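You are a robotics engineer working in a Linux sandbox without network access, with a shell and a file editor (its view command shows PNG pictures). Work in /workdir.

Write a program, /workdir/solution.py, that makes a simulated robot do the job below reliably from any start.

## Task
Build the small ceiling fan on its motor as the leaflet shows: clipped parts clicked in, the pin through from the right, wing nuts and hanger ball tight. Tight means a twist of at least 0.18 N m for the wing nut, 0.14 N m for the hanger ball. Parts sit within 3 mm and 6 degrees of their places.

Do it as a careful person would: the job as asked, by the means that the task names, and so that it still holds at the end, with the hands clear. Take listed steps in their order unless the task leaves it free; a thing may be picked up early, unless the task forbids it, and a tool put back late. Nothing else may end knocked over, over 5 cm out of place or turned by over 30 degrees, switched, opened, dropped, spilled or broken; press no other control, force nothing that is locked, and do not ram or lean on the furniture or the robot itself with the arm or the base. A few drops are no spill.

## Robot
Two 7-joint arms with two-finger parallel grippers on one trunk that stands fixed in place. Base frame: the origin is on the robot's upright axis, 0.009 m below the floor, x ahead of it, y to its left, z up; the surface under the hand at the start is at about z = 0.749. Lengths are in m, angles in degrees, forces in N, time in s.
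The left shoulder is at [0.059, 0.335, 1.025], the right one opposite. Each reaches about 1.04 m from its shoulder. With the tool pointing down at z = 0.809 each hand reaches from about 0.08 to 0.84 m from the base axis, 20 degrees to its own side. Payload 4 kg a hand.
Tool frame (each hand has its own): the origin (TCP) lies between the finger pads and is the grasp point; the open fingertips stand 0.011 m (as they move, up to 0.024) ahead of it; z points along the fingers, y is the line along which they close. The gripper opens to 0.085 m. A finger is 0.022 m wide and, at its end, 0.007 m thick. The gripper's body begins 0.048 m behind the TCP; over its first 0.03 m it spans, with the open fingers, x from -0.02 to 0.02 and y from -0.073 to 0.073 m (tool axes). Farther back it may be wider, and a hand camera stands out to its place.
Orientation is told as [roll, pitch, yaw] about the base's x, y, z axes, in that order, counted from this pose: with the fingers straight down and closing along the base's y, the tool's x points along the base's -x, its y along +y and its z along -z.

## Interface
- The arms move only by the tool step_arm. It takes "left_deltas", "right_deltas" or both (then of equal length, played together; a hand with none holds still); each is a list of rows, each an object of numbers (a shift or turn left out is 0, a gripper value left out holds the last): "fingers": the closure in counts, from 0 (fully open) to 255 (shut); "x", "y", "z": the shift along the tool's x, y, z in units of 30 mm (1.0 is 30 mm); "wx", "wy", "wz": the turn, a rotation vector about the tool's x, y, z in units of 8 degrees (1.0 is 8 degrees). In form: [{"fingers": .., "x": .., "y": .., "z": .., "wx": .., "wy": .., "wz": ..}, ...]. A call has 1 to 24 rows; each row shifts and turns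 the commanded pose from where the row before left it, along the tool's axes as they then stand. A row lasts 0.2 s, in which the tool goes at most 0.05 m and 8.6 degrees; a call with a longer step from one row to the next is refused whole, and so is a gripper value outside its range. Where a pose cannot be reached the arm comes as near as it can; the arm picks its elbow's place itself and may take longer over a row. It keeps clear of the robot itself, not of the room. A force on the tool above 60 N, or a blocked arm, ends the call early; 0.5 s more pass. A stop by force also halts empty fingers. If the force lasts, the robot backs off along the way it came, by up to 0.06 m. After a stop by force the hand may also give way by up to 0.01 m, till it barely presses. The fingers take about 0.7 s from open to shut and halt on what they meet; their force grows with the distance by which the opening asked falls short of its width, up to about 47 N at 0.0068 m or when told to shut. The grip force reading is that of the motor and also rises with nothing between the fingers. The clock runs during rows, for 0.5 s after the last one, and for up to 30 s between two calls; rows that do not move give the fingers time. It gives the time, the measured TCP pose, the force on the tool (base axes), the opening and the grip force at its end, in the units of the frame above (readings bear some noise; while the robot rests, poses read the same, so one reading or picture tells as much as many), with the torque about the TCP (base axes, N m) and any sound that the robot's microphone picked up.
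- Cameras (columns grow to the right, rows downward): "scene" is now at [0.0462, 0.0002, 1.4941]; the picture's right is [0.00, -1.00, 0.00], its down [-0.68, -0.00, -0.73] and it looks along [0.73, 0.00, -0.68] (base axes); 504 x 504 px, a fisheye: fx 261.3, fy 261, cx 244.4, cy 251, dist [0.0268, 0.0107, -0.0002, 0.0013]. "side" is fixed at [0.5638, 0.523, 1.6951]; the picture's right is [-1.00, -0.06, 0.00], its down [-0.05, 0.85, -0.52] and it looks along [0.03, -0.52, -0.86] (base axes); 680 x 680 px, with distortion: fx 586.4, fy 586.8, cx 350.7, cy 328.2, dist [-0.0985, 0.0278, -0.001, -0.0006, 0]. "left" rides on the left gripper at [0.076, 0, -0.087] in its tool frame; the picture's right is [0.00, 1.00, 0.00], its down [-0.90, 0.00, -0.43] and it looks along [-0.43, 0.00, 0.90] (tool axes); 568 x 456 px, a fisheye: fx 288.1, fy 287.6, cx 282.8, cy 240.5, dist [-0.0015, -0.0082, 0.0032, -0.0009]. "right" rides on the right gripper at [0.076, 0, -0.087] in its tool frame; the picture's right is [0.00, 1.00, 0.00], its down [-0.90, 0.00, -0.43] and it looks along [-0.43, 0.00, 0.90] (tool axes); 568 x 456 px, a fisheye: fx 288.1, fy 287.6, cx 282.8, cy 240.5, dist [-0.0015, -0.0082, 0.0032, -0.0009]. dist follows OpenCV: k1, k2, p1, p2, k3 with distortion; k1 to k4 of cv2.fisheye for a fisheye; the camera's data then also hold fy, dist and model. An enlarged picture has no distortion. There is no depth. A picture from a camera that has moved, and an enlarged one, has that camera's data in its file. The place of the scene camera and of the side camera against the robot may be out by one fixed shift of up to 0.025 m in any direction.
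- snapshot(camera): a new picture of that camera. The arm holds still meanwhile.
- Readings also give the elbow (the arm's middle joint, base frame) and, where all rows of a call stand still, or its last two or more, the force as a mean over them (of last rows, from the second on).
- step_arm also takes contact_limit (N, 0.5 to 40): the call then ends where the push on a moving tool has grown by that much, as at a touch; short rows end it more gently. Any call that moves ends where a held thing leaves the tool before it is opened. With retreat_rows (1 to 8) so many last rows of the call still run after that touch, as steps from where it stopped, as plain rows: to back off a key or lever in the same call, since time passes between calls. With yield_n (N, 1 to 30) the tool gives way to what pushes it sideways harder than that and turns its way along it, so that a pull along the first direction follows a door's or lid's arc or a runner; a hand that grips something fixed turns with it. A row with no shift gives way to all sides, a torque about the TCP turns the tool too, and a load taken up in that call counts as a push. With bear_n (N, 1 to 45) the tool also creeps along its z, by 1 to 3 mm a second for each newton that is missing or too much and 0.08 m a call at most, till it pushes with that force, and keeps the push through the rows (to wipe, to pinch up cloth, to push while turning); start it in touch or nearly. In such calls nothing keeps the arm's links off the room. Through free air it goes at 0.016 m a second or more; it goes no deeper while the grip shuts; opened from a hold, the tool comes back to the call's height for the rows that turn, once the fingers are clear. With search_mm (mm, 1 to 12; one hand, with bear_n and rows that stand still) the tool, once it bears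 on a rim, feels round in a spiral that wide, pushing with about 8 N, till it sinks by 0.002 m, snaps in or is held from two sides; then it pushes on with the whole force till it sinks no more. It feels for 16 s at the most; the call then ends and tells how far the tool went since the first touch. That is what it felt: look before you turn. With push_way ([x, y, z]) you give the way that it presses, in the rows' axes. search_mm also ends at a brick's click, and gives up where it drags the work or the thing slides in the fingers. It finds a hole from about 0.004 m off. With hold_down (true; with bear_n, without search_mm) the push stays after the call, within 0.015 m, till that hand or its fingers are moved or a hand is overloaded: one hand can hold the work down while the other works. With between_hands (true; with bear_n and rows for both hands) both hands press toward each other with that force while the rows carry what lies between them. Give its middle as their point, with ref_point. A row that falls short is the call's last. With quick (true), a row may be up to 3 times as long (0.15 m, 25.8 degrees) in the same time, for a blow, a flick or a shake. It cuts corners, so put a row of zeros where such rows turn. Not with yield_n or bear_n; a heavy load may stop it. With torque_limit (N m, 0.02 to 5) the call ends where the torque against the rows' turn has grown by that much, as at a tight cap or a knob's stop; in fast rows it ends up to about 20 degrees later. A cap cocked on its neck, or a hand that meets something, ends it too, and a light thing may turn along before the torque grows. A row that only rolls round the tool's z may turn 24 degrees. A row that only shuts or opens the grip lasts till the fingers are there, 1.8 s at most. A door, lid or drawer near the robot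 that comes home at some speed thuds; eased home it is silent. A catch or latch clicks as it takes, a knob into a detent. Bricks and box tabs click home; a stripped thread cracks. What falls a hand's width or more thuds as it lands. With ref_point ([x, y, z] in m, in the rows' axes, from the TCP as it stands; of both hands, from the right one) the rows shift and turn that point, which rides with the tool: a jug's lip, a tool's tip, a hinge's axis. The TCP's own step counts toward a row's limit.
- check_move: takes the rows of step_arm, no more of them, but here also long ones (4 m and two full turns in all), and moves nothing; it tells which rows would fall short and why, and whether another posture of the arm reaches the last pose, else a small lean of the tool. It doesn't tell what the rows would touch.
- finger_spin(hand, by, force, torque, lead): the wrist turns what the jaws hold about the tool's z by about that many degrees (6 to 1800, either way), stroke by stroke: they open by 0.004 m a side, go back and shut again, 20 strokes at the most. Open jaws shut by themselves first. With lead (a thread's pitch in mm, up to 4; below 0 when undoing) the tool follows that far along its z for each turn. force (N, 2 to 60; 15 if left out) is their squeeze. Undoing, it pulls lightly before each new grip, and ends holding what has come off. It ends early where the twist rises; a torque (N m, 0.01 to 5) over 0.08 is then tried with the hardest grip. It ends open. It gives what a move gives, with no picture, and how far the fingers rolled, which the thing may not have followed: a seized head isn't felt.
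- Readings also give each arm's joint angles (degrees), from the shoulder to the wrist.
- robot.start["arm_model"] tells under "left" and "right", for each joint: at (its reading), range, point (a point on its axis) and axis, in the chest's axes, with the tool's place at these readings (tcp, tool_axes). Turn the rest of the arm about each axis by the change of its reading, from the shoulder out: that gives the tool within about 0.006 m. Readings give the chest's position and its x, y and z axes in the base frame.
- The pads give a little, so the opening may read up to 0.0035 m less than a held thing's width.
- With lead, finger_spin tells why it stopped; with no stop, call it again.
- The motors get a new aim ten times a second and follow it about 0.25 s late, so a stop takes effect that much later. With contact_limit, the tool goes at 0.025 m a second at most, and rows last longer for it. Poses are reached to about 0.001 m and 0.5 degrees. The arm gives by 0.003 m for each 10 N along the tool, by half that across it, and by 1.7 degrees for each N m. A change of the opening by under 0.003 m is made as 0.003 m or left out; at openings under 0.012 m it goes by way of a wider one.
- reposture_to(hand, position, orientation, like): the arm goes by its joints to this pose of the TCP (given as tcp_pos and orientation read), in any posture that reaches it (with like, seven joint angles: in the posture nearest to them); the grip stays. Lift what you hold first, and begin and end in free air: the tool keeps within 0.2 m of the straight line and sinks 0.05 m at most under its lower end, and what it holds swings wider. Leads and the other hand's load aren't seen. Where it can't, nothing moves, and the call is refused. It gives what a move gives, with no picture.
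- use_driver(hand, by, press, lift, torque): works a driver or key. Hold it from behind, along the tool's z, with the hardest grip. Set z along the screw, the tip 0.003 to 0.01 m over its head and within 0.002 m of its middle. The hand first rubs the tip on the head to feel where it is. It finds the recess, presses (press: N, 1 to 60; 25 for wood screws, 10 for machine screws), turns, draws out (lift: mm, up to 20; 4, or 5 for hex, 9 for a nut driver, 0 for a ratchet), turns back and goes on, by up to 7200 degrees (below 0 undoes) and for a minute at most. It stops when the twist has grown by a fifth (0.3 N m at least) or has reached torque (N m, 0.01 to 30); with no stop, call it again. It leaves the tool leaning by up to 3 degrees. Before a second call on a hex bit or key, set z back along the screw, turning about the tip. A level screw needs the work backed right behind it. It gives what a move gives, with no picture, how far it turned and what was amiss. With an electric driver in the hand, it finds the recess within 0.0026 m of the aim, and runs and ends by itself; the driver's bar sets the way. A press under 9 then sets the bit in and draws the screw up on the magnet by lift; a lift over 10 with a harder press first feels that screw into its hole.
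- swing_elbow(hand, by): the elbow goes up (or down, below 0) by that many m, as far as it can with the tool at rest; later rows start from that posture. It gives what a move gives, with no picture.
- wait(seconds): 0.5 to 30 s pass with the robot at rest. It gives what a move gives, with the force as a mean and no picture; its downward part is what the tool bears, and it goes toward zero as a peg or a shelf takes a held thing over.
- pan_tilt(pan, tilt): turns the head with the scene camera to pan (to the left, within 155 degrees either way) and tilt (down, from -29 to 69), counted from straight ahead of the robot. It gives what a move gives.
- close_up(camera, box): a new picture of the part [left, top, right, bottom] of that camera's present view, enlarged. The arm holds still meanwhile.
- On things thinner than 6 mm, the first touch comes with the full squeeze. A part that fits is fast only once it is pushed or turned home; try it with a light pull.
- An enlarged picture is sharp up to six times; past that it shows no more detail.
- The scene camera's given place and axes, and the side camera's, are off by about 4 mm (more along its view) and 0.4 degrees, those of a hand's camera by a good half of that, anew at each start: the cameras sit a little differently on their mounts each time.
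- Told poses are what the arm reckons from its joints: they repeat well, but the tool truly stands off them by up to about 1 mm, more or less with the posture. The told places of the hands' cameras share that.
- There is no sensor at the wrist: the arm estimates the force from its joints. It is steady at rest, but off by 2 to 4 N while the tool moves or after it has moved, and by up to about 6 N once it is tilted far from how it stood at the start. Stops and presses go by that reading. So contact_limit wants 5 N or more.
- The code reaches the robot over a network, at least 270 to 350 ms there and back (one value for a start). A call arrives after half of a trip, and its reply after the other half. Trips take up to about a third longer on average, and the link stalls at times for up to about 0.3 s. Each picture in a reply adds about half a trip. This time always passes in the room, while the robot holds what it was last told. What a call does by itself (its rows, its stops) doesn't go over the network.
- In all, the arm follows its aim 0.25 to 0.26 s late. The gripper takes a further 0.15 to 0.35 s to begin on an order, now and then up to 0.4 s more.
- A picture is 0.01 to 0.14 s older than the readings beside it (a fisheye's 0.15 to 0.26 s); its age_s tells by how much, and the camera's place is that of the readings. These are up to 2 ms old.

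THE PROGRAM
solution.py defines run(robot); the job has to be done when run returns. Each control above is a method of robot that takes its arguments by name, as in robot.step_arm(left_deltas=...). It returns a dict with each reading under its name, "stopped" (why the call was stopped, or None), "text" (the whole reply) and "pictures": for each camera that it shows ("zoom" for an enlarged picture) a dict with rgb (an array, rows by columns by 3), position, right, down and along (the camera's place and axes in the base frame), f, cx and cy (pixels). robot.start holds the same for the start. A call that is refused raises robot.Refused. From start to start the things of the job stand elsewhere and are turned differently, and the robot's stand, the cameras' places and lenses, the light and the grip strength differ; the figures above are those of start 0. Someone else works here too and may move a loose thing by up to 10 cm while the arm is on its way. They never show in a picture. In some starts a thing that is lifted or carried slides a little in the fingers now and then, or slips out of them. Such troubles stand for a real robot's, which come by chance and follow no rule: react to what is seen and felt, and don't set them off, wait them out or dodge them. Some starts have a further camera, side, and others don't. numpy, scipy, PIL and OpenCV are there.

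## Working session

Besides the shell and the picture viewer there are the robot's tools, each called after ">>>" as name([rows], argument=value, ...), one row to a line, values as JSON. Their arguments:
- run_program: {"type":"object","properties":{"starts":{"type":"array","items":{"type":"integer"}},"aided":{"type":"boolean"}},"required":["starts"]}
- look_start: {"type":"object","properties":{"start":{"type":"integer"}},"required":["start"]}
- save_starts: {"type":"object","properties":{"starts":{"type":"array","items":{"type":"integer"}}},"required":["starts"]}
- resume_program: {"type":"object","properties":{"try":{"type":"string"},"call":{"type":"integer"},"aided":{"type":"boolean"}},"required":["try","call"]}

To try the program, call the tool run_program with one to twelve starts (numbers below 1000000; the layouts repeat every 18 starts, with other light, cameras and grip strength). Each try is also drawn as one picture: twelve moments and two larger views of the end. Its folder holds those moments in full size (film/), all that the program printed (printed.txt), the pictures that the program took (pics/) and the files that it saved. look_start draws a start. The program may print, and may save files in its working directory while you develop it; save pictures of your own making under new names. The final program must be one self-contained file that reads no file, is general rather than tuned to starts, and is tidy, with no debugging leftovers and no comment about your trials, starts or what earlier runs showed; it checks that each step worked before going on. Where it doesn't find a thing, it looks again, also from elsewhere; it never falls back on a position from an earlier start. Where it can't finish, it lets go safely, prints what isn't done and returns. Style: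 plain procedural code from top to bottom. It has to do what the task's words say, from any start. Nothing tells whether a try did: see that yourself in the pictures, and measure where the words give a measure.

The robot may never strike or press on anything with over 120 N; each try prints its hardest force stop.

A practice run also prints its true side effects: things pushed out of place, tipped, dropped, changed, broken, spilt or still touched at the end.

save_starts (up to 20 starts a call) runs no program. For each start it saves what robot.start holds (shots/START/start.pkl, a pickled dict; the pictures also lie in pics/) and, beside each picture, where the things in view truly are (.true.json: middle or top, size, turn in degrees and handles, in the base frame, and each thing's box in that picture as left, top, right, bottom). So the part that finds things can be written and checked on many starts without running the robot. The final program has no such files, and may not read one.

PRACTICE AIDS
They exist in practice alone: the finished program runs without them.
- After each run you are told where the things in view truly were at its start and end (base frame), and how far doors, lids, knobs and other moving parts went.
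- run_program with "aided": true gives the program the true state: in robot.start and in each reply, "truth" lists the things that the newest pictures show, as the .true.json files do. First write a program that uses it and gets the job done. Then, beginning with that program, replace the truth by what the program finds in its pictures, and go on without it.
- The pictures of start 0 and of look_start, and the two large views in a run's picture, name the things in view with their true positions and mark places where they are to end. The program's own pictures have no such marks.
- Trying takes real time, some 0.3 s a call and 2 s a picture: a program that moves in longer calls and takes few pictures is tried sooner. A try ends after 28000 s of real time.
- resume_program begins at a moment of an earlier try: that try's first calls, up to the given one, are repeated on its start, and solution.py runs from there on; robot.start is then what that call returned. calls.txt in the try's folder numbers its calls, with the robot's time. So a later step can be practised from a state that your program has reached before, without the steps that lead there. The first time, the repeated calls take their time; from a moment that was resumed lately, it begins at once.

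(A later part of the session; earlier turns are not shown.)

```bash
cd /workdir/dev; cat p6_move.py
```

```text
# ---------------------------------------------------------------- moving clear of things

def all_but(thing):
    return [rival for rival in STATE["things"] if rival is not thing]


def cloud_of(name, pose):
    return moved(pose, PARTS[name]["model"]["cloud"])


def obstacles(things):
    fixed = [moved(STATE[key], model["cloud"]) for key, model in (("motor", MOTOR), ("bench", JIG), ("leaflet", LEAFLET))]
    return np.concatenate(fixed + [cloud_of(thing["name"], thing["pose"]) for thing in things])


def height_map(points, spread):
    """A function that tells how high the points rise within the spread of any places."""
    def cells(places):
        return tuple(np.moveaxis(np.clip(places[..., :2] / 5 + 300, 0, 599).astype(int), -1, 0))

    heights = np.full((600, 600), STATE["bench"][2, 3], np.float32)
    np.maximum.at(heights, cells(points), points[:, 2].astype(np.float32))
    heights = cv2.dilate(heights, cv2.getStructuringElement(cv2.MORPH_ELLIPSE, (2 * int(spread / 5) + 1,) * 2))
    return lambda places: heights[cells(places)]


def room(points, pose, width, most=10.0):
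    """How near the gripper comes to any of the points, up to the given distance."""
    local, boxes = moved(inverse(pose), points), gripper_boxes(width)
    local[:, 1] = abs(local[:, 1])
    lows, highs = boxes[:, 0::2], boxes[:, 1::2]
    local = local[np.all((local > lows.min(0) - most) & (local < highs.max(0) + most), 1)][:, None]
    return np.sqrt(np.sum((local - np.clip(local, lows, highs)) ** 2, 2).min(initial=most ** 2))


def swing_over(hand, goal, width):
    """Swings the arm round its shoulder, over all that stands in the way; gives the pose above the goal."""
    load = STATE["load"]
    body = np.concatenate([gripper_points(opening(hand), 5), gripper_points(width, 5)])
    if load and load["hand"] == hand:
        body = np.concatenate([body, cloud_of(load["thing"]["name"], inverse(load["pose"]))[::7]])
    twist = read(hand, "joint angles")[6] * (1 if hand == "right" else -1)
    start, end = to_polar(hand, tool(hand), twist), to_polar(hand, goal, posture(hand, goal)[3])
    course = np.linspace(start, end, 80)
    if "bench" in STATE:
        points = np.array([moved(from_polar(hand, values), body) for values in course])
        heights = height_map(obstacles(all_but(load and load["thing"])), 20)(points)
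        lifts = (np.maximum(heights, STATE["bench"][2, 3] + 40) + 20 - points[..., 2]).max(1)
        course[:, 2] = np.maximum(course[:, 2], (course[:, 2] + lifts)[lifts > 0].max(initial=0))
    poses = [from_polar(hand, values) for values in course]
    path = line(tool(hand), poses[0])
    for pose, following in zip(poses, poses[1:]):
        if len(line(path[-1], following)) > 1:
            path += line(path[-1], pose)
    sweep(hand, path + poses[-1:], 20)
    note("   joints", hand, read(hand, "joint angles").round(), np.round(posture(hand, poses[-1])[:4]), "minbend %.0f" % posture(hand, np.array(poses))[2].min())
    return poses[-1]


def travel(hand, goal, then=(), width=None):
    """Takes the hand to the goal and on along further poses; the fingers take their opening before it comes down.

    An arm that has twisted itself up on the way is first straightened out in free air.
    """
    width = opening(hand) if width is None else width
    above = swing_over(hand, goal, width)
    joints = read(hand, "joint angles")
    if joints[5] < 0 or abs(joints[2]) > 75 or gap(tool(hand), above)[1] > 5:
        note("UNTANGLE")
        free_air = standby(hand, 0)
        swing_over(hand, free_air, width)
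        reposture(hand, free_air)
        above = swing_over(hand, goal, width)
    if gap(tool(hand), above)[0] > 30 or gap(tool(hand), above)[1] > 10:
        raise Failed("the arm fell short")
    if abs(width - opening(hand)) > 1.5 and not STATE["load"]:
        fingers(hand, width)
    sweep(hand, [within_reach(hand, pose) for pose in (above, goal, *then)], 5)


def standby(hand, aside):
    """A pose high above the bench, so many degrees out to the hand's own side."""
    facing = heading(STATE["bench"][:3, 0]) if "bench" in STATE else 0
    return from_polar(hand, [facing + (aside if hand == "left" else -aside), 440, 1040, 0, 0, 0])


def park(hand):
    if gap(tool(hand), standby(hand, 70))[0] > 70:
        travel(hand, standby(hand, 70))


# ---------------------------------------------------------------- looking

MOUNT = shift(76, 0, -87) @ turn(Y * -25.36) @ turn(Z * 90)


def zoom(hand, point, half):
    """An enlarged picture from the hand's camera that shows so many mm to either side of the point."""
    call("wait", seconds=0.5)
    lens = STATE["start"]["pictures"][hand]
    local = moved(inverse(tool(hand) @ MOUNT @ STATE["correction"][hand]), point)
    middle = [lens["cx"], lens["cy"]] + lens["f"] * np.radians(between(local, Z)) * unit(local[:2])
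    radius = np.clip(lens["f"] * np.arctan(half / np.linalg.norm(local)), 44, 160)
    middle = np.clip(middle, radius, np.array(lens["rgb"].shape[1::-1]) - 1 - radius)
    reply = call("close_up", camera=hand, box=[int(v) for v in (*middle - radius, *middle + radius)])
    view = view_of(reply["pictures"]["zoom"], STATE["correction"][hand])
    return view | {"camera": hand, "gripper": [moved(tool(hand), gripper_solid(opening(hand)))]}


OUTLOOKS = np.array([(slant, side, aside) for slant in span(55, 5) for side in span(120, 15) for aside in (0, 10, 20)])
STANCES = np.array([turn(Z * side) @ turn(Y * (slant + aside)) @ turn(Z * 90) @ DOWN for slant, side, aside in OUTLOOKS])
SIGHTLINES = np.array([(turn(Z * side) @ turn(Y * slant))[:3, 2] for slant, side, _ in OUTLOOKS])


def sightline(slant, bearing):
    """The direction from a thing to a camera, with the bearing counted in the bench's frame."""
    return (STATE["bench"] @ turn(Z * bearing) @ turn(Y * slant))[:3, 2]


def viewpoint(hand, point, distance, direction=Z):
    """An easy, safe pose from which the camera sees the point from about this direction, and its cost."""
    outward = turn(Z * heading(point - shoulder(hand)))
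    poses = STANCES.copy()
    poses[:, :3, 3] = SIGHTLINES * distance
    poses = shift(*point) @ outward @ poses @ inverse(MOUNT)
    costs = (strain(hand, poses) + (between(moved(outward, SIGHTLINES), direction) / 15) ** 2
             + np.sum((OUTLOOKS[:, 1:] / [110, 30]) ** 2, 1))
    points = obstacles(STATE["things"])[::3]
    for index in np.argsort(costs)[:np.isfinite(costs).sum()]:
        pose = poses[index]
        if moved(pose, gripper_points(85))[:, 2].min() > STATE["bench"][2, 3] + 40 and room(points, pose, 85, 26) > 25:
            return pose, costs[index]
    return None, np.inf


def look(hand, point, distance, half, direction=Z):
    pose, _ = viewpoint(hand, point, distance, direction)
    if pose is None:
        raise Failed("there is no place to look from")
    park(other(hand))
    travel(hand, pose, width=85)
    return zoom(hand, point, half)


def look_twice(thing):
    """Two close views of the thing, from directions well apart in which little hides it."""
    name, radius, middle = thing["name"], PARTS[thing["name"]]["radius"], middle_of(thing["name"], thing["pose"])
    hand, points, options = nearer_hand(middle), cloud_of(name, thing["pose"])[::20] + 2 * Z, []
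    blockers = np.concatenate(fixed_solids() + [solid_of(rival) for rival in all_but(thing)])
    for way in [sightline(slant, bearing) for slant in (15, 30, 45) for bearing in range(0, 360, 45)]:
        pose, cost = viewpoint(hand, middle, 230 + radius, way)
        if cost < 50:
            eye = (pose @ MOUNT)[:3, 3]
            cost += between(way, Z) / 30 + 15 * hidden(eye, points, blockers).mean()
            options.append((way, cost + STATE["random"].uniform(0, STATE["failures"]), eye - middle))
    if not options:
        raise Failed(f"the {name} cannot be looked at")
    first = min(options, key=second)
    last = min(options, key=lambda option: option[1] + (min(between(option[2], first[2]) - 40, 0) / 8) ** 2)
    return [look(hand, middle, 230 + radius, 20 + radius, option[0]) for option in (first, last)]


def nearer_hand(point):
    """The hand that looks at this point more easily, with a liking for the one that is already out."""
    return min(STATE["hands"], key=lambda hand: np.linalg.norm(point - shoulder(hand))
               + 0.4 * np.linalg.norm(point - tool(hand)[:3, 3]))


def set_motor(pose):
    STATE["motor"] = shift(*pose[:3, 3]) @ turn(Z * heading(pose[:3, 0]))
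    STATE["bench"] = STATE["motor"] @ shift(0, 0, -MOTOR_HEIGHT)


def find_motor():
    """Looks round with the head till it sees the motor."""
    for pan, tilt in ((0, 48), (-40, 48), (40, 48), (-20, 40), (20, 40), (-75, 48), (75, 48), (0, 56)):
        call("pan_tilt", pan=pan, tilt=tilt)
        picture = call("close_up", camera="scene", box=[134, 141, 354, 361])["pictures"]["zoom"]
        view = view_of(picture) | {"camera": ("scene", pan, tilt)}
        motor, score = match_motor(view, 795)
        if score > 0.45:
            set_motor(motor)
            STATE["leaflet"] = match_leaflet(view)
            return view
    raise Failed("the motor is nowhere in sight")


def measure_motor(hand):
    """Looks at the motor from four sides, which also tells how the hand's camera truly sits."""
    views = [look(hand, STATE["motor"][:3, 3], 290, 160)]
    heights = STATE["motor"][2, 3] + np.array(span(30))
    motor, _ = max((match_motor(views[0], height) for height in heights), key=second)
    motor, _ = fit(MOTOR, motor, views, [9, 9, 20, 0.3, 0.3, 5], 4)
    views += [look(hand, motor[:3, 3], 290, 115, sightline(*way)) for way in ((40, 95), (30, 180), (40, -95))]
    motor, correction, support = calibrate(views, motor)
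    if support < 0.25:
        raise Failed("the motor could not be measured")
    STATE["correction"][hand] = correction
    return motor


def survey():
    """Finds all loose things anew in pictures of the whole bench, from other sides too while any is missing."""
    things, views = [thing for thing in STATE["things"] if thing["fitted"] or nearest_seat(thing)[1] < np.inf], []
    known, random = len(things), STATE["random"]
    for number in range(3):
        direction = sightline(25 * bool(number or STATE["failures"] > 3), random.uniform(90, 270))
        middle = STATE["bench"] @ shift(*random.uniform([10, -30], [50, 30]))
        places = [moved(middle, [x * (-1) ** row, 400 - 225 * row, 0]) for row in range(5) for x in (-150, 0, 150)]
        views += [look(nearer_hand(place), place, 420, 190, direction) for place in places]
        STATE["leaflet"], _ = fit(LEAFLET, STATE["leaflet"] @ shift(-5), views, [15, 15, 0.01, 0.01, 0.01, 3], 20)
        things += take_stock(views[-len(places):], things)
        note("stock", number, [(thing["name"], round(thing["merit"], 2)) for thing in things[known:]], "MISSING", [name for name in PARTS if missing(name, things)])
        if not any(missing(name, things) for name in PARTS):
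            break
    STATE.update(things=things, surveyed=True)
    for thing in things[known:]:
        refit(thing, views)


def refit(thing, views, slack=(4, 4, 6, 6, 6, 6), reach=4.0):
    """Fits the thing anew to those of the views that show it, and gives the support."""
    name, middle = thing["name"], middle_of(thing["name"], thing["pose"])
    views = sorted((view for view in views if in_picture(view, project(view, middle))),
                   key=lambda view: np.linalg.norm(view["pose"][:3, 3] - middle))[:4] or views[:1]
    blockers = fixed_solids() + [solid_of(rival) for rival in all_but(thing)]
    thing["pose"], support = fit(PARTS[name]["model"], thing["pose"], views, slack, reach, blockers=blockers)
    return support


def settled(name, pose):
    """The pose, laid exactly into the rest that it is close to. A lying nut is levelled at its lower wing."""
    kind, middle, floor, dip = PARTS[name], middle_of(name, pose), STATE["bench"][2, 3], 0
    if name == "pin":
        pose = pose @ turn(X * -heading(pose[2, [2, 1]]))
    if name == "wing nut" and abs(pose[2, 2]) < 0.7:
        pose, dip = pose @ turn(Z * heading(-pose[2])), min(18 * abs(pose[2, 1]), 4.8)
    for rest in kind["rests"] if name != "blade" else ():
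        up = pose[:3, :3] @ rest[2, :3]
        for perch in (0, kind["perch"]):
            rise = floor + perch + middle_of(name, rest)[2] - middle[2]
            if between(up, Z) < {"pin": 3, "wing nut": 13}.get(name, 8) and -4 < -rise < 2:
                return shift(0, 0, rise - dip * (abs(rest[2, 2]) < 0.1)) @ about(middle, swing(up, Z)) @ pose
    return shift(0, 0, max(floor - cloud_of(name, pose)[:, 2].min(), -dip)) @ pose


def inspect(thing):
    """Measures a thing from two sides; it is struck off where it is not there."""
    name, middle, views = thing["name"], middle_of(thing["name"], thing["pose"]), look_twice(thing)
    hunches = [thing["pose"] @ spin for spin in ROUND[:12 if name == "wing nut" and thing["pose"][2, 2] > 0.9 else 1]]
    on_seat = np.isfinite(nearest_seat(thing)[1])
    thing["pose"], merit = recognise(name, views, evidence_for(name, views[0], all_but(thing)) * (not on_seat),
                                     project(views[0], middle), 12, cloud_of(name, thing["pose"])[:, 2].min(), hunches)
    support = refit(thing, views, reach=2)
    note("inspect", name, on_seat, merit, support, middle_of(name, thing["pose"]) - middle, "low", cloud_of(name, thing["pose"])[:, 2].min() - STATE["bench"][2, 3], "tilt", between(thing["pose"][:3, 2], Z))
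    keep("insa", views[0], [thing]), keep("insb", views[1], [thing])
    if support < 0.27 and not thing["fast"]:
        STATE.update(things=all_but(thing), surveyed=False)
        raise Failed(f"the {name} is not where it was")
    if name in ("capacitor", "terminal block") and not on_seat:
        find_top(thing, views[0]["camera"])
    thing["sure"] = True


def find_top(thing, hand):
    """Turns a block's pose so that its z points out of the face with the screws or the print."""
    name, marks = thing["name"], []
    poses = [thing["pose"], thing["pose"] @ about(PARTS[name]["middle"], X * 180)]
    for pose in poses:
        top, normal = pose @ shift(*2 * PARTS[name]["middle"]), pose[:3, 2]
        if normal[2] < -0.5:
            marks.append(0.0)
            continue
        view = look(hand, top[:3, 3], 230, 30, unit(normal + 1.1 * Z))
        grid = np.dstack([*np.meshgrid(np.linspace(-3.5, 3.5, 20), np.linspace(-11, 11, 60)), np.zeros((60, 20))])
        tones = np.log(sample(view["rgb"], project(view, moved(top, grid))) + 8)[..., 2]
        mark = np.mean(np.std(tones - ndimage.gaussian_filter1d(tones, 8, axis=0), axis=0))
        facing = normal @ unit(view["pose"][:3, 3] - top[:3, 3])
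        note("top", name, mark, facing)
        marks.append(np.log(mark / 0.08) * np.clip(facing - 0.1, 0, 0.4))
    thing["pose"] = poses[int(np.argmax(marks))]
```

```bash
cd /workdir/dev; cat p7_plan.py
```

```text
# ---------------------------------------------------------------- the parts' seats

ROUND = [turn(Z * angle) for angle in range(0, 360, 15)]

# In the leaflet's order: the part's place (on the motor, or on each of its arms), the turns that make no
# difference, how far before that place the part begins to go on, and how far before it the hand lets go.
SEATS = {
    "terminal block": (shift(-26), ROUND[::12], 6, 2),
    "capacitor": (shift(26), ROUND[::12], 6, 2),
    "blade": (shift(), ROUND[:1], 21, 0),
    "clamp": (shift(0, 0, 4.9), ROUND[::12], 16, 0),
    "wing nut": (shift(0, 0, 10.9), ROUND, 10, 5.2),
    "downrod": (shift(), ROUND[::12], 32, 0),
    "pin": (shift(0, -8.55, 18.8) @ turn(Z * 90), [turn(X * angle) for angle in span(30)], 30, 7),
    "yoke cover": (shift(), ROUND, 126, 0),
    "canopy": (shift(0, 0, 55.5), ROUND, 71, 0),
    "hanger ball": (shift(0, 0, 110.8), ROUND, 14.5, 5.5),
}
ON_ROD = ("yoke cover", "canopy", "hanger ball")


def fitted_things():
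    return [thing for thing in STATE["things"] if thing["fitted"]]


def taken_seats(name):
    return [thing["pose"] for thing in fitted_things() if thing["name"] == name]


def free_seats(name):
    (seat, turns), taken = SEATS[name][:2], taken_seats(name)
    seats = [STATE["motor"] @ base @ seat for base in (ARMS if PARTS[name]["count"] == 4 else [np.eye(4)])]
    return [seat @ twist for seat in seats if all(gap(seat, pose)[0] > 30 for pose in taken) for twist in turns]


def way_out(name):
    """The direction from which the part comes to its seat."""
    return -STATE["motor"][:3, 1] if name == "pin" else Z


def nearest_seat(thing):
    """The seat, and how far the thing has yet to go in to it: infinitely far unless it is in line."""
    pose, way = settled(thing["name"], thing["pose"]), way_out(thing["name"])
    seat = min(free_seats(thing["name"]), key=lambda seat: sum(gap(seat, pose)))
    offset = (pose - seat)[:3, 3]
    in_line = np.linalg.norm(np.cross(offset, way)) < 3 and offset @ way > -3 and gap(seat, pose)[1] < 12
    return seat, offset @ way if in_line else np.inf


def blade_points(seats):
    return np.concatenate([np.zeros((0, 3)), *(cloud_of("blade", seat) for seat in seats)])


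def covered(thing, seats, margin=20):
    """Whether blades on these seats would stand over the thing."""
    points = cloud_of(thing["name"], thing["pose"])
    return np.any(height_map(blade_points(seats), margin)(points) > points[:, 2] + 15)


# ---------------------------------------------------------------- choosing grips

def resting_places(thing, rests, count):
    """Poses in which the thing could be put down on the open bench, clear of the fan's blades."""
    name, floor, random = thing["name"], STATE["bench"][2, 3], STATE["random"]
    points = obstacles(all_but(thing))
    fan = blade_points(STATE["motor"] @ ARMS)
    heights = height_map(points, 8) if name == "blade" else height_map(np.concatenate([points, fan]), 35)
    places, outline = [], PARTS[name]["model"]["cloud"][::9]
    for _ in range(30 * count):
        local = (shift(random.uniform(-180, 230), random.uniform(-520, 520)) @ turn(Z * random.uniform(0, 360))
                 @ rests[random.integers(len(rests))])
        if moved(local, outline)[:, 0].min() > -222 and heights(moved(STATE["bench"] @ local, outline)).max() < floor + 1:
            places.append(STATE["bench"] @ local)
            if len(places) == count:
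                break
    return places


def makeshift_grips(name, pose):
    """Grips from all sides on a small part just as it lies. The more askew they meet it, the more they cost."""
    holds = []
    for spin in np.arange(0, 180, 15) + heading(pose[:3, np.abs(pose[2, :3]).argmin()]):
        frame = inverse(pose) @ shift(*middle_of(name, pose)) @ turn(Z * spin)
        points = cloud_of(name, inverse(frame))
        patches = [points[side * points[:, 1] > (side * points[:, 1]).max() - 0.7] for side in (1, -1)]
        a, b = (np.r_[patch[:, :2].mean(0), np.percentile(patch[:, 2], 70)] for patch in patches)
        anchor, skew = frame @ shift(*(a + b)[:2] / 2, min(a[2], b[2])), np.hypot(*(a - b)[::2])
        holds += grips(anchor, round(np.ptp(points[:, 1])), span(65, 13), (3.5,), cost=1 + skew / 3, seats=False)
    return holds


def lift_off_bench(poses, width):
    """How much these tool poses must be raised for the gripper to clear the bench."""
    boxes, up = gripper_boxes(width), poses[..., 2, :3].copy()
    up[..., 1] = -abs(up[..., 1])
    lowest = (np.maximum(up, 0) @ boxes[:, 0::2].T + np.minimum(up, 0) @ boxes[:, 1::2].T).min(-1)
    return np.maximum(STATE["bench"][2, 3] - 0.3 - lowest - poses[..., 2, 3], 0)


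def over_bench(pose, width):
    return shift(0, 0, lift_off_bench(pose, width)) @ pose


def best_access(points, pose, width, ways):
    """The cost, the direction of approach and the opening with which the gripper best gets to the pose."""
    best, points = (np.inf, None, None), points[np.linalg.norm(points - moved(pose, -70 * Z), axis=1) < 190]
    for spare in (14, 7):
        jaw = min(width + spare, 85)
        for way in ways:
            free = spare / 2
            for back, up in ((0, 0), (10, 0), (25, 0), (45, 0), (70, 0), (55, 20), (55, 45)):
                free = room(points, shift(*way * back + Z * up) @ pose, jaw, free) if free > 0.3 else 0
            if free > 3:
                return 0, way, jaw
            if free > 0.3 and 3 / free - 1 < best[0]:
                best = (3 / free - 1, way, jaw)
    return best


def grip_costs(name, places, final, holds):
    """For each place (rows) and each hand and grip (columns): the costs of taking the part and of leaving it."""
    poses = places[:, None] @ holds["pose"]
    lifts, leans = np.zeros(poses.shape[:2]), between(poses[..., :3, 2], -Z)
    for width in np.unique(holds["width"]):
        lifts[:, holds["width"] == width] = lift_off_bench(poses[:, holds["width"] == width], width)
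    possible = (leans < 68) & (lifts < 3)
    slants = between((poses[final] @ MOUNT)[..., :3, 3] - places[final, None, :3, 3], way_out(name))
    take, put = [], []
    for hand in STATE["hands"]:
        costs = np.full(lifts.shape, np.inf)
        costs[possible] = strain(hand, poses[possible]) + (leans[possible] / 50) ** 2
        doubts = STATE["random"].uniform(0, 2 * max(STATE["failures"] - 1, 0), len(holds["cost"]))
        take.append(costs + holds["cost"] + doubts + np.where(lifts < 1.5, 2 * lifts, np.inf))
        costs += 0.4 * lifts + np.linalg.norm(places[:, None, :3, 3] - places[0, :3, 3], axis=2) / 600
        costs += (abs(between(places[:, :3, 2], Z) - 20) < 5)[:, None]
        costs[~holds["seats"] & (final[:, None] | (abs(poses[..., 2, 1]) > 0.15))] = np.inf
        costs[final] += (slants / 45) ** 2 + strain(hand, shift(*way_out(name) * SEATS[name][2]) @ poses[final])
        put.append(costs)
    return np.hstack(take), np.hstack(put)


def cheapest_route(take, put, final, direct):
    """The cost and the legs (from, column, to) of the cheapest way from place 0 to a final place."""
    onward = np.where(final, 0, np.inf)
    for _ in range(3):
        onward = np.where(final, 0, (take + (put + onward[:, None]).min(0)).min(1) + 3)
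        onward[0] = np.inf
    legs, costs, place = [], [], 0
    while not final[place]:
        totals = take[place] + put + np.where(final & (not direct and not legs), np.inf, onward)[:, None]
        target, column = np.unravel_index(totals.argmin(), totals.shape)
        if np.isinf(totals.min()):
            return np.inf, []
        legs.append((place, column, target))
        costs.append(totals.min())
        place = target
    return costs[0], legs


def plan_over(thing, seats, stopovers, choice, direct):
    """The first move of the cheapest way to a seat with these grips; at stopovers the grip or hand is changed."""
    name, around, access = thing["name"], obstacles(all_but(thing)), {}
    holds = {key: np.array([hold[key] for hold in choice]) for key in choice[0]}
    ends = [shift(*way_out(name) * SEATS[name][3]) @ seat for seat in seats]
    places = np.array([settled(name, thing["pose"]), *ends, *stopovers])
    final = np.repeat([False, True, False], [1, len(seats), len(stopovers)])
    take, put = grip_costs(name, places, final, holds)
    for _ in range(1500):
        cost, legs = cheapest_route(take, put, final, direct)
        if not legs:
            break
        stops = [(place, column % len(choice)) for start, column, end in legs for place in (start, end)]
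        if all(stop in access for stop in stops):
            _, column, end = legs[0]
            return choice[column % len(choice)] | {
                "thing": thing, "hand": STATE["hands"][column // len(choice)], "cost": cost, "final": final[end],
                "take": access[stops[0]], "put": access[stops[1]], "place": [None, *seats, *stopovers][end]}
        for place, hold in set(stops) - set(access):
            pose = over_bench(places[place] @ holds["pose"][hold], holds["width"][hold])
            ways = [way_out(name)] if final[place] else [Z] if place else [Z, -pose[:3, 2], unit(-pose[:3, 2] * [1, 1, 0.3])]
            points = np.concatenate([around, cloud_of(name, places[place])])
            toll, *access[place, hold] = best_access(points, pose, holds["width"][hold], ways)
            take[place, hold::len(choice)] += toll
            put[place, hold::len(choice)] += toll
    return {"cost": np.inf}


def plan(thing, direct=True):
    """The next move for the thing: straight to its seat if that is easy, else by way of the open bench."""
    name, kind, pose = thing["name"], PARTS[thing["name"]], settled(thing["name"], thing["pose"])
    seats, rests = free_seats(name), kind["layings"]
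    if name == "blade":
        if covered(thing, taken_seats(name), 5):
            return {"cost": np.inf}
        loose = [rival for rival in all_but(thing) if not rival["fitted"]]
        seats = [seat for seat in seats if not any(covered(rival, [seat]) for rival in loose)] or seats
    move = plan_over(thing, seats, [], kind["grips"], direct)
    if move["cost"] > 11:
        move = plan_over(thing, seats, resting_places(thing, rests, 300), kind["grips"], direct)
    if move["cost"] > 20 and kind["radius"] < 30:
        as_it_lies = shift(*-pose[:2, 3], -cloud_of(name, pose)[:, 2].min()) @ pose
        rival = plan_over(thing, seats, resting_places(thing, [*rests, as_it_lies], 400),
                          kind["grips"] + makeshift_grips(name, pose), direct)
        move = min(move, rival, key=lambda move: move["cost"])
    note("plan", name, {key: move.get(key) for key in ("hand", "cost", "final", "seats", "width", "take", "put")})
    return move


def easiest(courses, costs, width, things):
    """The hand and the course of tool poses that suit best, among those that leave the gripper room."""
    costs = np.array([strain(hand, courses).mean(1) + costs + gap(tool(hand), courses[0, 0])[0] / 1000
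                      for hand in STATE["hands"]])
    costs += STATE["random"].uniform(0, 0.5 * STATE["failures"], costs.shape)
    points = obstacles(things)
    points = points[np.linalg.norm(points - courses[..., :3, 3].mean((0, 1)), axis=1) < 250]
    for index in np.argsort(costs, None)[:np.isfinite(costs).sum()]:
        course = courses[index % len(courses)]
        if all(room(points, pose, width, 3) > 2 for pose in course):
            note("easiest", STATE["hands"][index // len(courses)], costs.flat[index], between(course[0, :3, 2], -Z))
            return STATE["hands"][index // len(courses)], course
    raise Failed("no hand gets there")


def touches(face, leans):
    """Tool poses in which the shut fingertips touch a face (a pose with z out of its middle), flat or by an edge."""
    return np.array([face @ spin @ turn(Y * lean) @ DOWN @ shift(aside, 0, -fingertip(0)) for spin in ROUND
                     for lean in leans for aside in ([10.5 * np.sign(lean)] if lean else [0, 3, -3])])


def trail(name, pose, point, pull):
    """The poses that a part goes through while this point of it is drawn across the bench."""
    poses, count = [], int(np.linalg.norm(pull) / 5)
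    for share in np.arange(count) / count:
        lever = (point + pull * share - middle_of(name, pose)) * [1, 1, 0]
        spin = np.cross(lever, pull / count) / (lever @ lever + (0.42 * PARTS[name]["radius"]) ** 2)
        pose = shift(*pull / count) @ about(point + pull * share, np.degrees(spin)) @ pose
        poses.append(pose)
    return poses


def plan_drag(thing):
    """A hand and a course on which its shut fingertips draw the thing to where it is easier to take."""
    name, start, random, floor = thing["name"], thing["pose"], STATE["random"], STATE["bench"][2, 3]
    pose, options = settled(name, start), []
    cloud, around = cloud_of(name, pose), KDTree(obstacles(all_but(thing)))
    for _ in range(500):
        spot = cloud[random.integers(len(cloud), size=2)].mean(0)
        nearby = cloud[np.linalg.norm((cloud - spot)[:, :2], axis=1) < 5]
        spot[2] = nearby[:, 2].max(initial=floor)
        pull = moved(turn(Z * random.uniform(0, 360)), X * random.uniform(25, 130))
        poses = trail(name, pose, spot, pull)
        outlines = [cloud_of(name, later)[::5] for later in poses]
        if (len(nearby) < 20 or moved(inverse(STATE["bench"]), outlines[-1])[:, 0].min() < -222
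                or any(around.query(outline + Z, distance_upper_bound=2.5)[0].min() < 2.5 for outline in outlines[1:])):
            continue
        tips = touches(shift(*spot), span(60, 15))
        stages = np.array([shift(0, 0, 30), *(shift(*pull * share) for share in np.linspace(0, 1, 6))])
        try:
            hand, course = easiest(stages @ tips[:, None], between(tips[:, :3, 2], -Z) / 30, 0, all_but(thing))
        except Failed:
            continue
        thing["pose"] = poses[-1]
        options.append(((hand, course, poses[-1]), min(plan(thing)["cost"], 99) + np.linalg.norm(pull) / 30))
        thing["pose"] = start
        if len(options) == 25:
            break
    if not options:
        raise Failed(f"the {name} can be neither taken nor drawn out")
    return min(options, key=second)[0]
```

```bash
cd /workdir/dev; cat p8_act.py; cat x_dev.py
```

```text
# ---------------------------------------------------------------- taking things and putting them down

def feel_toward(hand, goal, limit=8):
    """Goes straight to the goal unless the tool meets something; gives what is left of the way."""
    way = unit((goal - tool(hand))[:3, 3])
    reply = follow(hand, line(tool(hand), goal, 10), contact_limit=limit)
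    note("feel", reply["stopped"], (tool(hand) - goal)[:3, 3], read(hand, "contact_force"), extra(reply))
    return (goal - tool(hand))[:3, 3] @ way


def back_off(hand, way, distance):
    follow(hand, line(tool(hand), within_reach(hand, shift(*way * distance) @ tool(hand)), 15))


def pinch_point(pose, width):
    return moved(pose, Z * (fingertip(width) - 5))


def frame_for(thing):
    return 25 + min(PARTS[thing["name"]]["radius"], 45)


def zoom_on_load(move):
    return zoom(move["hand"], pinch_point(tool(move["hand"]), move["width"]), frame_for(move["thing"]))


def pick(move):
    """Takes the thing, after a last look from close by, and lifts it."""
    thing, hand, width, (way, jaw) = move["thing"], move["hand"], move["width"], move["take"]
    name, planned = thing["name"], thing["pose"]
    grasp = over_bench(settled(name, planned) @ move["pose"], width)
    thing["sure"] = False
    park(other(hand))
    travel(hand, shift(*way * 70) @ grasp, [shift(*way * 30) @ grasp], jaw)
    view = zoom(hand, pinch_point(grasp, width), frame_for(thing))
    support = refit(thing, [view], (2, 2, 0.4, 1, 1, 3), 3)
    note("pick", name, hand, "lean", between(grasp[:3, 2], -Z), "support", support, "shift", (thing["pose"] - planned)[:3, 3])
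    keep("pick", view, [thing])
    if support < 0.22 or gap(thing["pose"], planned)[0] > 3:
        raise Failed(f"the {name} has moved")
    thing["pose"] = settled(name, thing["pose"])
    move["grasp"] = grasp = over_bench(thing["pose"] @ move["pose"], width)
    reach(hand, shift(*way * 18) @ grasp, 0.6)
    if feel_toward(hand, grasp) < 2.3:
        if gap(tool(hand), grasp)[0] > 0.8:
            sweep(hand, [grasp], 3)
        fingers(hand, 0)
    note("shut", (tool(hand) - grasp)[:3, 3], read(hand, "contact_force"), opening(hand), width, read(hand, "finger_force"))
    if not max(width - (4.5 if move["seats"] else 30), 1.5) < opening(hand) < width + 3:
        fingers(hand, jaw)
        back_off(hand, way, 70)
        raise Failed(f"the fingers did not get hold of the {name}")
    off_middle = moved(inverse(tool(hand)), pinch_point(grasp, width))[1]
    move["pose"], STATE["load"] = inverse(thing["pose"]) @ tool(hand) @ shift(0, off_middle), move
    back_off(hand, way, 70 if way[2] < 0.99 else 45 if name == "downrod" else 25)
    move["support"] = 0.35
    measure_load(move, zoom_on_load(move), 3)


def measure_load(move, view, looseness=1, slides=()):
    """Finds how the thing sits in the fingers; tells whether it shows there as clearly as it did before.

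    Where it does not, the slides are tried: so far down, and so much turned between the pads.
    """
    thing, hand, width = move["thing"], tool(move["hand"]), opening(move["hand"])
    model, slack = PARTS[thing["name"]]["model"], np.array([0.4, 0.3, 0.4, 1, 2, 1]) * looseness
    if width < 1.5:
        raise Failed(f"the {thing['name']} has slipped out")
    before = hand @ inverse(move["pose"])
    pose, support = fit(model, before, [view], slack, 3, hand)
    clear = support > 0.8 * move["support"] and gap(pose, before)[0] < 1.2 * looseness
    note("load", thing["name"], "" if clear else "UNCLEAR", move["support"], support, (pose - before)[:3, 3], turn_of(inverse(hand) @ pose @ move["pose"]), "w", width, len(slides))
    if slides and not clear:
        for drop, angle in slides:
            guess = shift(0, 0, -drop) @ about(pinch_point(hand, width), hand[:3, 1] * angle) @ before
            slid, merit = fit(model, guess, [view], slack, 3, hand)
            pose, support = max((pose, support), (slid, merit - 0.02 - 0.002 * abs(angle)), key=second)
        clear = support > 0.72 * move["support"]
        note("WIDE", clear, support, (pose - before)[:3, 3], turn_of(inverse(hand) @ pose @ move["pose"]))
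    thing["pose"] = pose if clear else before
    keep("load", view, [thing])
    if clear:
        move.update(pose=inverse(pose) @ hand, support=support)
    return clear


def examine(move):
    """Measures the held thing afresh, in front of the nearest patch of bare bench."""
    hand, floor, start = move["hand"], STATE["bench"][2, 3], tool(move["hand"])
    points = obstacles(all_but(move["thing"]))
    heights, options = height_map(points, 5), []
    for pose in (shift(x, y, 30) @ start for x in span(240, 20) for y in span(240, 20)):
        outline = cloud_of(move["thing"]["name"], pose @ inverse(move["pose"]))[::25]
        behind = np.array([cast({"pose": pose @ MOUNT}, outline, floor + rise) for rise in (1, 25, 50)])
        cluttered = (heights(behind) > behind[..., 2]) | (abs(moved(inverse(STATE["bench"]), behind)[..., 0] - 80) > 300)
        if moved(inverse(STATE["bench"]), outline)[:, 0].mean() > -170:
            options.append((pose, 8 * cluttered.any(0).mean() + strain(hand, pose) + gap(pose, start)[0] / 100))
    travel(hand, next((pose for pose, _ in sorted(options, key=second) if room(points, pose, 85, 21) > 20), start))
    if not measure_load(move, zoom_on_load(move), 1.5, [(drop, angle) for drop in (1, 3, 5) for angle in span(42, 6)]):
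        raise Failed(f"the {move['thing']['name']} has shifted in the fingers")


def let_go(move, way, jaw):
    """Opens the fingers, draws back and sees whether the thing stays as it was left."""
    hand, thing = move["hand"], move["thing"]
    left = thing["pose"] = tool(hand) @ inverse(move["pose"])
    STATE["load"] = None
    fingers(hand, jaw)
    back_off(hand, way, 30 if abs(way[2] - 0.5) > 0.49 else 70)
    view = zoom(hand, left[:3, 3], frame_for(thing))
    support = refit(thing, [view], (1.5, 1.5, 1, 2, 2, 3), 3)
    note("let go", thing["name"], support, gap(thing["pose"], left), nearest_seat(thing)[1])
    keep("left", view, [thing])
    thing["sure"] = support > 0.42 and gap(thing["pose"], left)[0] < 2.5


def set_down(move, place, way, jaw):
    hand, width = move["hand"], move["width"]
    pose = over_bench(place @ move["pose"], width)
    travel(hand, shift(*way * 70) @ pose, [shift(*way * 14) @ pose])
    measure_load(move, zoom_on_load(move))
    feel_toward(hand, within_reach(hand, over_bench(place @ move["pose"], width)))
    let_go(move, way, jaw)


def put_back(move):
    """Returns what the hand holds to where it was taken from; if it is gone, it has to be looked for."""
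    STATE["load"] = None
    fingers(move["hand"], 0)
    if opening(move["hand"]) < 1.5:
        STATE.update(things=all_but(move["thing"]), surveyed=False)
    else:
        STATE["load"] = move
        set_down(move, move["grasp"] @ inverse(move["pose"]), *move["take"])
        move["thing"]["sure"] = False


def drag(thing):
    """Draws a thing that cannot be taken across the bench, pressing on it lightly with the shut fingertips."""
    thing["sure"] = False
    hand, (above, start, *_, end), pose = plan_drag(thing)
    park(other(hand))
    travel(hand, above, width=0)
    reach(hand, shift(0, 0, 10) @ start, 1)
    press = shift(0, 0, feel_toward(hand, shift(0, 0, -3) @ start, 6) - 6)
    show(hand, follow(hand, line(tool(hand), press @ start) + line(press @ start, press @ end, 5), contact_limit=25), "DRAG")
    thing.update(pose=pose, handled=True)
    back_off(hand, Z, 25)


# ---------------------------------------------------------------- fitting the parts

TIGHT = 0.3  # N m, with room for the error of the torque reading
PECKS = [(0, 0), (1.5, 0), (-1.5, 0), (0, 1.5), (0, -1.5), (3, 0), (-3, 0)]


def line_up(move):
    """Holds the part before its seat and judges both in one picture; gives the seat, and whether the part was clear."""
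    name, hand, seat = move["thing"]["name"], move["hand"], move["place"]
    way, lead = way_out(name), SEATS[name][2]
    travel(hand, shift(*way * (lead + 30)) @ seat @ move["pose"], [shift(*way * (lead + 9)) @ seat @ move["pose"]])
    view = zoom(hand, seat[:3, 3] + way * lead, 70)
    clear = measure_load(move, view)
    motor, support = fit(MOTOR, STATE["motor"], [view], [1, 1, 0.5, 0.1, 0.1, 0.2], 2.5,
                         blockers=[solid_of(thing) for thing in STATE["things"]])
    note("motor", support, (motor - STATE["motor"])[:3, 3])
    return motor @ inverse(STATE["motor"]) @ seat, clear


def ease_in(hand, goal, way):
    """Pushes on gently to the goal's depth, letting the part lead sideways, while that gains; gives what is left."""
    left, before = feel_toward(hand, goal, 6), np.inf
    while 1 < left < before - 0.4:
        left, before = feel_toward(hand, shift(*-way * left) @ tool(hand)), left
    return left


def mount(move):
    """Puts the held part on its seat. Where it catches, it is tried a little to each side, then measured anew."""
    name, hand, STATE["heard"] = move["thing"]["name"], move["hand"], ""
    way, (lead, short) = way_out(name), SEATS[name][2:]
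    for attempt in range(3):
        if attempt:
            examine(move)
        seat, clear = line_up(move)
        if not clear and not attempt:
            continue
        goal, left = shift(*way * short) @ seat @ move["pose"], lead - short - 2
        across = unit(np.cross(goal[:3, 1], way))
        for peck in np.array(PECKS) @ [across, np.cross(way, across)]:
            reach(hand, shift(*way * (left + 4) + peck + move.get("sway", 0)) @ goal)
            left = ease_in(hand, shift(*peck) @ goal, way)
            if left < 3:
                return let_go(move, *move["put"])
            note("CAUGHT", name, peck, left)
        back_off(hand, way, lead - left + 10)
    raise Failed(f"the {name} does not go on")


def lean_on(hand, way, force, rest):
    """Builds up a push against the given direction, free of side load, till a snap or the force; then eases off."""
    sunk = np.zeros(3)
    for _ in range(14):
        felt = read(hand, "contact_force") - rest
        if "snap" in STATE["heard"] or felt @ way > force - 2:
            break
        nudge = (felt - way * min(force, felt @ way + 9)) / 1.8
        reply = follow(hand, [shift(*nudge) @ tool(hand)])
        show(hand, reply, "press")
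        if reply["stopped"]:
            return
        sunk += nudge
    follow(hand, line(tool(hand), shift(*-sunk) @ tool(hand), 10))


def push_home(thing, face, leans, force):
    """Presses on a face of the part with the shut fingertips."""
    (seat, distance), way = nearest_seat(thing), way_out(thing["name"])
    poses = touches(seat @ face, leans)
    hand, (pose,) = easiest(poses[:, None], between(poses[:, :3, 2], -Z) ** 0.5 / 2, 0, all_but(thing))
    before = shift(*way * (distance + 7)) @ pose
    park(other(hand))
    travel(hand, shift(0, 0, 30) @ before, width=0)
    reach(hand, before, 0.5)
    rest = read(hand, "contact_force")
    feel_toward(hand, pose, 6)
    lean_on(hand, way, force, rest)
    sweep(hand, [before, shift(0, 0, 25) @ before], 8, 15)


def click_in(thing):
    if "snap" not in STATE["heard"]:
        push_home(thing, shift(*2 * PARTS[thing["name"]]["middle"]), span(20, 4), 55)
    if "snap" not in STATE["heard"]:
        raise Failed(f"the {thing['name']} has not clicked")


def push_through(thing):
    leans = [side * lean for side in (1, -1) for lean in range(45, 80, 5)]
    push_home(thing, shift(-14) @ turn(Y * -90), leans, min(12 + 8 * STATE["failures"], 36))


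def resisted(reply):
    return "torque" in (reply["stopped"] or "")


def screw_nut(thing):
    """Drives the wing nut down with the fingers as a loose fork, half a turn at a time, till it is tight."""
    (seat, distance), jaw, stroke = nearest_seat(thing), 12.5, 204
    forks = np.array([shift(*thing["pose"][:3, 3] + 10 * Z) @ turn(moved(turn(Z * bearing), Y * -lean)) @ spin @ DOWN
                      @ shift(0, 0, -fingertip(jaw))
                      for lean in range(0, 18, 2) for bearing in span(90, 15) for spin in ROUND])
    rolls = np.array([turn(Z * roll) for roll in range(0, stroke + 50, 25)])
    hand, (fork, *_) = easiest(shift(0, 0, 11) @ forks[:, None] @ rolls, between(forks[:, :3, 2], -Z) / 8, jaw,
                               all_but(thing))
    done = (heading(fork[:3, 0]) - heading(thing["pose"][:3, 1])) % 180
    park(other(hand))
    travel(hand, shift(0, 0, 20) @ fork @ turn(Z * done), width=jaw)
    for count in range(24):
        above = shift(0, 0, -min(0.4 * count, distance)) @ fork @ turn(Z * done)
        reach(hand, above, 0.9)
        if feel_toward(hand, shift(0, 0, -11) @ above) > 3:
            break
        rows = int((stroke - done) / 21) + 1
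        reply = step(hand, [{"wz": (stroke - done) / rows / 8}] * rows, torque_limit=TIGHT)
        show(hand, reply, f"stroke {count}")
        thing["pose"] = (shift(*seat[:3, 3] + Z * max(distance - 0.4 * (count + 1), 0))
                         @ turn(Z * (heading(tool(hand)[:3, 1]) + stroke - 180)))
        if resisted(reply):
            step(hand, [{"wz": -1.5}])
            reply = step(hand, [{"wz": 0.5}] * 14, torque_limit=TIGHT)
            show(hand, reply, "confirm")
            fingers(hand, 25)
            back_off(hand, Z, 25)
            if resisted(reply):
                return
            break
        step(hand, [{"wz": -2.55} | jaws(18), {}, {"z": -11 / 30}, {}, {"wz": -2.55} | jaws(jaw)] + [{"wz": -2.55}] * 8)
        done = 0
    raise Failed("the wing nut is not yet tight")


def screw_ball(thing):
    """Screws the ball down, a third of a turn with each new grip, till it is tight."""
    centre, width = thing["pose"][:3, 3], 40
    holds = np.array([shift(*centre) @ hold["pose"] for hold in PARTS["hanger ball"]["grips"]])
    turns = np.array([about(centre, -Z * angle) for angle in range(0, 161, 8)])
    hand, course = easiest(turns @ holds[:, None], between(holds[:, :3, 2], -Z) / 15, width + 14, all_but(thing))
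    stroke = list(course[:16])
    park(other(hand))
    travel(hand, shift(0, 0, 30) @ stroke[0], width=width + 14)
    feel_toward(hand, stroke[0])
    checkpoint("at ball")
    for count in range(20):
        reach(hand, stroke[0], 0.6)
        fingers(hand, 0)
        show(hand, STATE["reading"], "gripped")
        reply = follow(hand, stroke[1:], torque_limit=TIGHT)
        show(hand, reply, f"stroke {count} {gap(tool(hand), stroke[0])[1]:.0f}")
        if resisted(reply):
            fingers(hand, width + 10)
            fingers(hand, 0)
            reply = follow(hand, [about(centre, -Z * angle) @ tool(hand) for angle in range(3, 40, 3)], torque_limit=TIGHT)
            show(hand, reply, f"confirm {gap(tool(hand), stroke[0])[1]:.0f}")
        fingers(hand, width + 14)
        if resisted(reply):
            return back_off(hand, Z, 30)
        sweep(hand, stroke[int(gap(tool(hand), stroke[0])[1] / 8)::-1], 5)
    raise Failed("the hanger ball is not yet tight")


FASTENINGS = {"terminal block": click_in, "capacitor": click_in, "wing nut": screw_nut, "pin": push_through,
              "hanger ball": screw_ball}


def rod_sway():
    """How far the top of the fitted downrod stands off the motor's axis."""
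    rod = next(thing for thing in fitted_things() if thing["name"] == "downrod")
    views = look_twice(rod)
    support = refit(rod, views, (0.5, 0.5, 0.3, 1, 1, 0.1), 3)
    note("sway", support, moved(rod["pose"], 120 * Z) - moved(STATE["motor"], 120 * Z), rod["pose"][:3, 2] * 120)
    keep("swaya", views[0], [rod]), keep("swayb", views[1], [rod])
    return (rod["pose"][:3, 2] - Z) * 120


def carry(thing, direct=True):
    """Takes the thing to its seat, or to a place from which it can get there."""
    move = plan(thing, direct)
    if np.isinf(move["cost"]):
        return drag(thing)
    if move["final"] and thing["name"] in ON_ROD:
        move["sway"] = rod_sway()
    pick(move)
    checkpoint("picked " + thing["name"], move)
    thing["handled"] = True
    if move["final"]:
        mount(move)
    else:
        set_down(move, move["place"], *move["put"])


def advance(name):
    """Takes the next small step toward having one more part of this name fitted."""
    loose = [thing for thing in STATE["things"] if not thing["fitted"]]
    due = [thing for thing in loose if thing["name"] == name]
    if name == "blade" and STATE["failures"] < 6:
        in_the_way = [thing for thing in loose if covered(thing, free_seats(name))]
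        due = [thing for thing in in_the_way if thing["name"] != name] or in_the_way or due
    if STATE["load"]:
        return put_back(STATE["load"])
    if not STATE["surveyed"]:
        return survey()
    if not due:
        STATE["surveyed"] = False
        raise Failed(f"no {name} is to be seen")
    thing = min(due, key=lambda thing: (not thing["handled"], gap(thing["pose"], STATE["motor"])[0]))
    if not thing["sure"]:
        inspect(thing)
    if thing["name"] != name:
        return carry(thing, direct=False)
    seat, distance = nearest_seat(thing)
    if thing["fast"] and distance > 2.5:
        thing.update(sure=False, fast=np.isinf(distance))
        raise Failed(f"the {name} is not home")
    if thing["fast"] or (name not in FASTENINGS and distance < 2):
        note("FITTED", name, (inverse(seat) @ thing["pose"])[:3, 3], between(seat[:3, 2], thing["pose"][:3, 2]), "failures", STATE["failures"])
        thing.update(pose=seat, fitted=True)
        STATE["failures"] = 0
    elif name in FASTENINGS and distance < SEATS[name][2] - 1:
        thing["sure"] = False
        FASTENINGS[name](thing)
        thing.update(fast=True, pose=nearest_seat(thing)[0])
    else:
        carry(thing)


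def prepare():
    """Finds the motor and learns which hands can work on it."""
    for hand in HANDS:
        park(hand)
    view, motors = find_motor(), {}
    for hand in HANDS[::-1]:
        try:
            motors[hand] = measure_motor(hand)
            note("motor", hand, motors[hand][:3, 3], STATE["correction"][hand][:3, 3], turn_of(STATE["correction"][hand]))
        except Failed as failure:
            print(f"The {hand} arm is left out: {failure}.")
    if not motors:
        raise Failed("neither hand could measure the motor")
    set_motor(np.mean(list(motors.values()), 0))
    STATE.update(hands=list(motors), leaflet=match_leaflet(view))


def undone():
    return [name for name in SEATS for _ in range(missing(name, fitted_things()))]


def attempt(action, *arguments):
    try:
        action(*arguments)
    except (Failed, STATE["robot"].Refused) as failure:
        note("FAILED", action.__name__, arguments[:1] if action is advance else "", failure)
        print(f"Setback: {failure}.")
        STATE["failures"] += 1
        STATE["surveyed"] &= STATE["failures"] % 4 > 0


def assemble():
    for _ in range(250):
        if not undone() or STATE["failures"] >= 5:
            break
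        if STATE["hands"]:
            attempt(advance, undone()[0])
        else:
            attempt(prepare)
        checkpoint("step")
    if STATE["load"]:
        attempt(put_back, STATE["load"])
    for hand in HANDS:
        attempt(park, hand)
    print(f"Not done: {', '.join(undone())}." if undone() else "The fan is built.")


def run(robot):
    STATE.clear()
    STATE.update(robot=robot, start=robot.start, reading=robot.start, things=[], load=None, hands=[], heard="",
                 failures=0, surveyed=False, greens={}, correction={hand: np.eye(4) for hand in HANDS},
                 random=np.random.default_rng(0))
    assemble()


import pickle, time, glob, traceback, os
np.set_printoptions(suppress=True, precision=2, linewidth=250)
TN={'small blade':'blade','blade clamp':'clamp','short downrod':'downrod','clevis pin':'pin','yoke cover':'yoke cover','ceiling canopy':'canopy','wing nut':'wing nut'}
DEV = {"calls": 0, "clock": 0}
def _fmt(a):
    if isinstance(a, (float, np.floating)): return "%.2f" % a
    if isinstance(a, (tuple, list)): return "(" + " ".join(_fmt(x) for x in a) + ")"
    if isinstance(a, dict): return "{" + " ".join(f"{k}:{_fmt(v)}" for k, v in a.items()) + "}"
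    return str(a)
def note(*a):
    with open("log.txt", "a") as f: print("%d t%.0f" % (DEV["calls"], DEV["clock"]), *map(_fmt, a), file=f)
def extra(r): return {k: r[k] for k in r if k not in STATE['start'] and k not in ('truth', 'pictures', 'stopped') and 'joints allow' not in k and 'mean force' not in k and 'stops so far' not in k and 'stopped in' not in k}
_call = call
def call(name, **arguments):
    DEV["calls"] += 1
    r = _call(name, **arguments)
    DEV["clock"] = r.get("clock", DEV["clock"]); DEV["last"] = name
    if r.get("stopped") and "contact_limit" not in arguments: note("STOPPED", name, r["stopped"])
    if "truth" in r: DEV["truth"] = r["truth"]
    for k in r:
        if "sound" in k or "heard" in k: note("SOUND", k, r[k])
    return r
def keep(tag, view, things=(), models=()):
    im = np.ascontiguousarray(view['rgb'][:, :, ::-1].clip(0, 255).astype('uint8'))
    items = [(PARTS[t["name"]]["model"], t["pose"]) for t in things] + list(models)
    for i, (model, pose) in enumerate(items):
        s, o = seen_edges(model, pose, view, [moved(p, m["faces"]) for j, (m, p) in enumerate(items) if j != i])
        for p, k in zip(project(view, moved(pose, model['points'][s])), o): cv2.circle(im, tuple((p * 16).round().astype(int).tolist()), 10, (0, 0, 255) if k else (0, 255, 255), -1, cv2.LINE_AA, 4)
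    for t in things:
        c = [(np.linalg.norm(e := middle_of(t["name"], t["pose"]) - 1000 * np.array(q["centre"])), e, q.get("tilt"), q.get("yaw")) for q in DEV.get("truth", []) if TN.get(q["name"]) == t["name"]]
        if c and tag[-1] != "a":
            c = min(c, key=lambda x: x[0]); note("   err" + "!!!" * int(c[0] > 2.5), tag, t["name"], c[1], "tilt %.0f/%s" % (between(t["pose"][:3, 2], Z), c[2]))
    cv2.imwrite("k%04d_%s.jpg" % (DEV["calls"], tag), im)
def checkpoint(tag, move=None):
    if DEV["last"] == "close_up": call("wait", seconds=0.5)
    if move: DEV["move"] = move
    note("== CHECKPOINT", tag)
    state = {k: v for k, v in STATE.items() if k != "robot"}
    state["start"] = state["start"] | {"pictures": {k: v | {"rgb": np.broadcast_to(0, v["rgb"].shape[:2] + (0,))} for k, v in state["start"]["pictures"].items()}}
    pickle.dump((state, DEV), open("ck_%d_%.1f.pkl" % (DEV["calls"], DEV["clock"]), "wb"))
def show(h, r, tag=''): note(tag, r['stopped'], tool(h)[:3, 3], read(h, 'contact_force'), read(h, 'torque'), 'w%.1f' % opening(h), extra(r))
def which():
    for f in glob.glob('/workdir/shots/*/start.pkl'):
        if np.allclose(pickle.load(open(f,'rb'))['right_tcp_pos'], STATE['start']['right_tcp_pos'], atol=3e-4): return int(f.split('/')[-2])
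_run = run
def run(robot):
    t0 = time.time()
    try:
        if "arm_model" in robot.start and robot.start["clock"] < 1: _run(robot)
        else:
            best = None
            for f in sorted(glob.glob("/workdir/runs/*/ck_*.pkl")):
                dt = abs(float(f[:-4].split("_")[-1]) - robot.start["clock"])
                if dt < 3:
                    state, dev = pickle.load(open(f, "rb"))
                    e = dt + sum(1000 * np.abs(np.array(state["reading"][h + "_tcp_pos"]) - robot.start[h + "_tcp_pos"]).sum() for h in HANDS)
                    if best is None or e <= best[0]: best = (e, f, state, dev)
            STATE.update(best[2], robot=robot, reading=robot.start); DEV.update(best[3]); note("resumed", best[0], best[1])
            globals().get("experiment", assemble)()
    except BaseException:
        note(traceback.format_exc())
    note("real time", time.time() - t0, "cpu", time.process_time())
```

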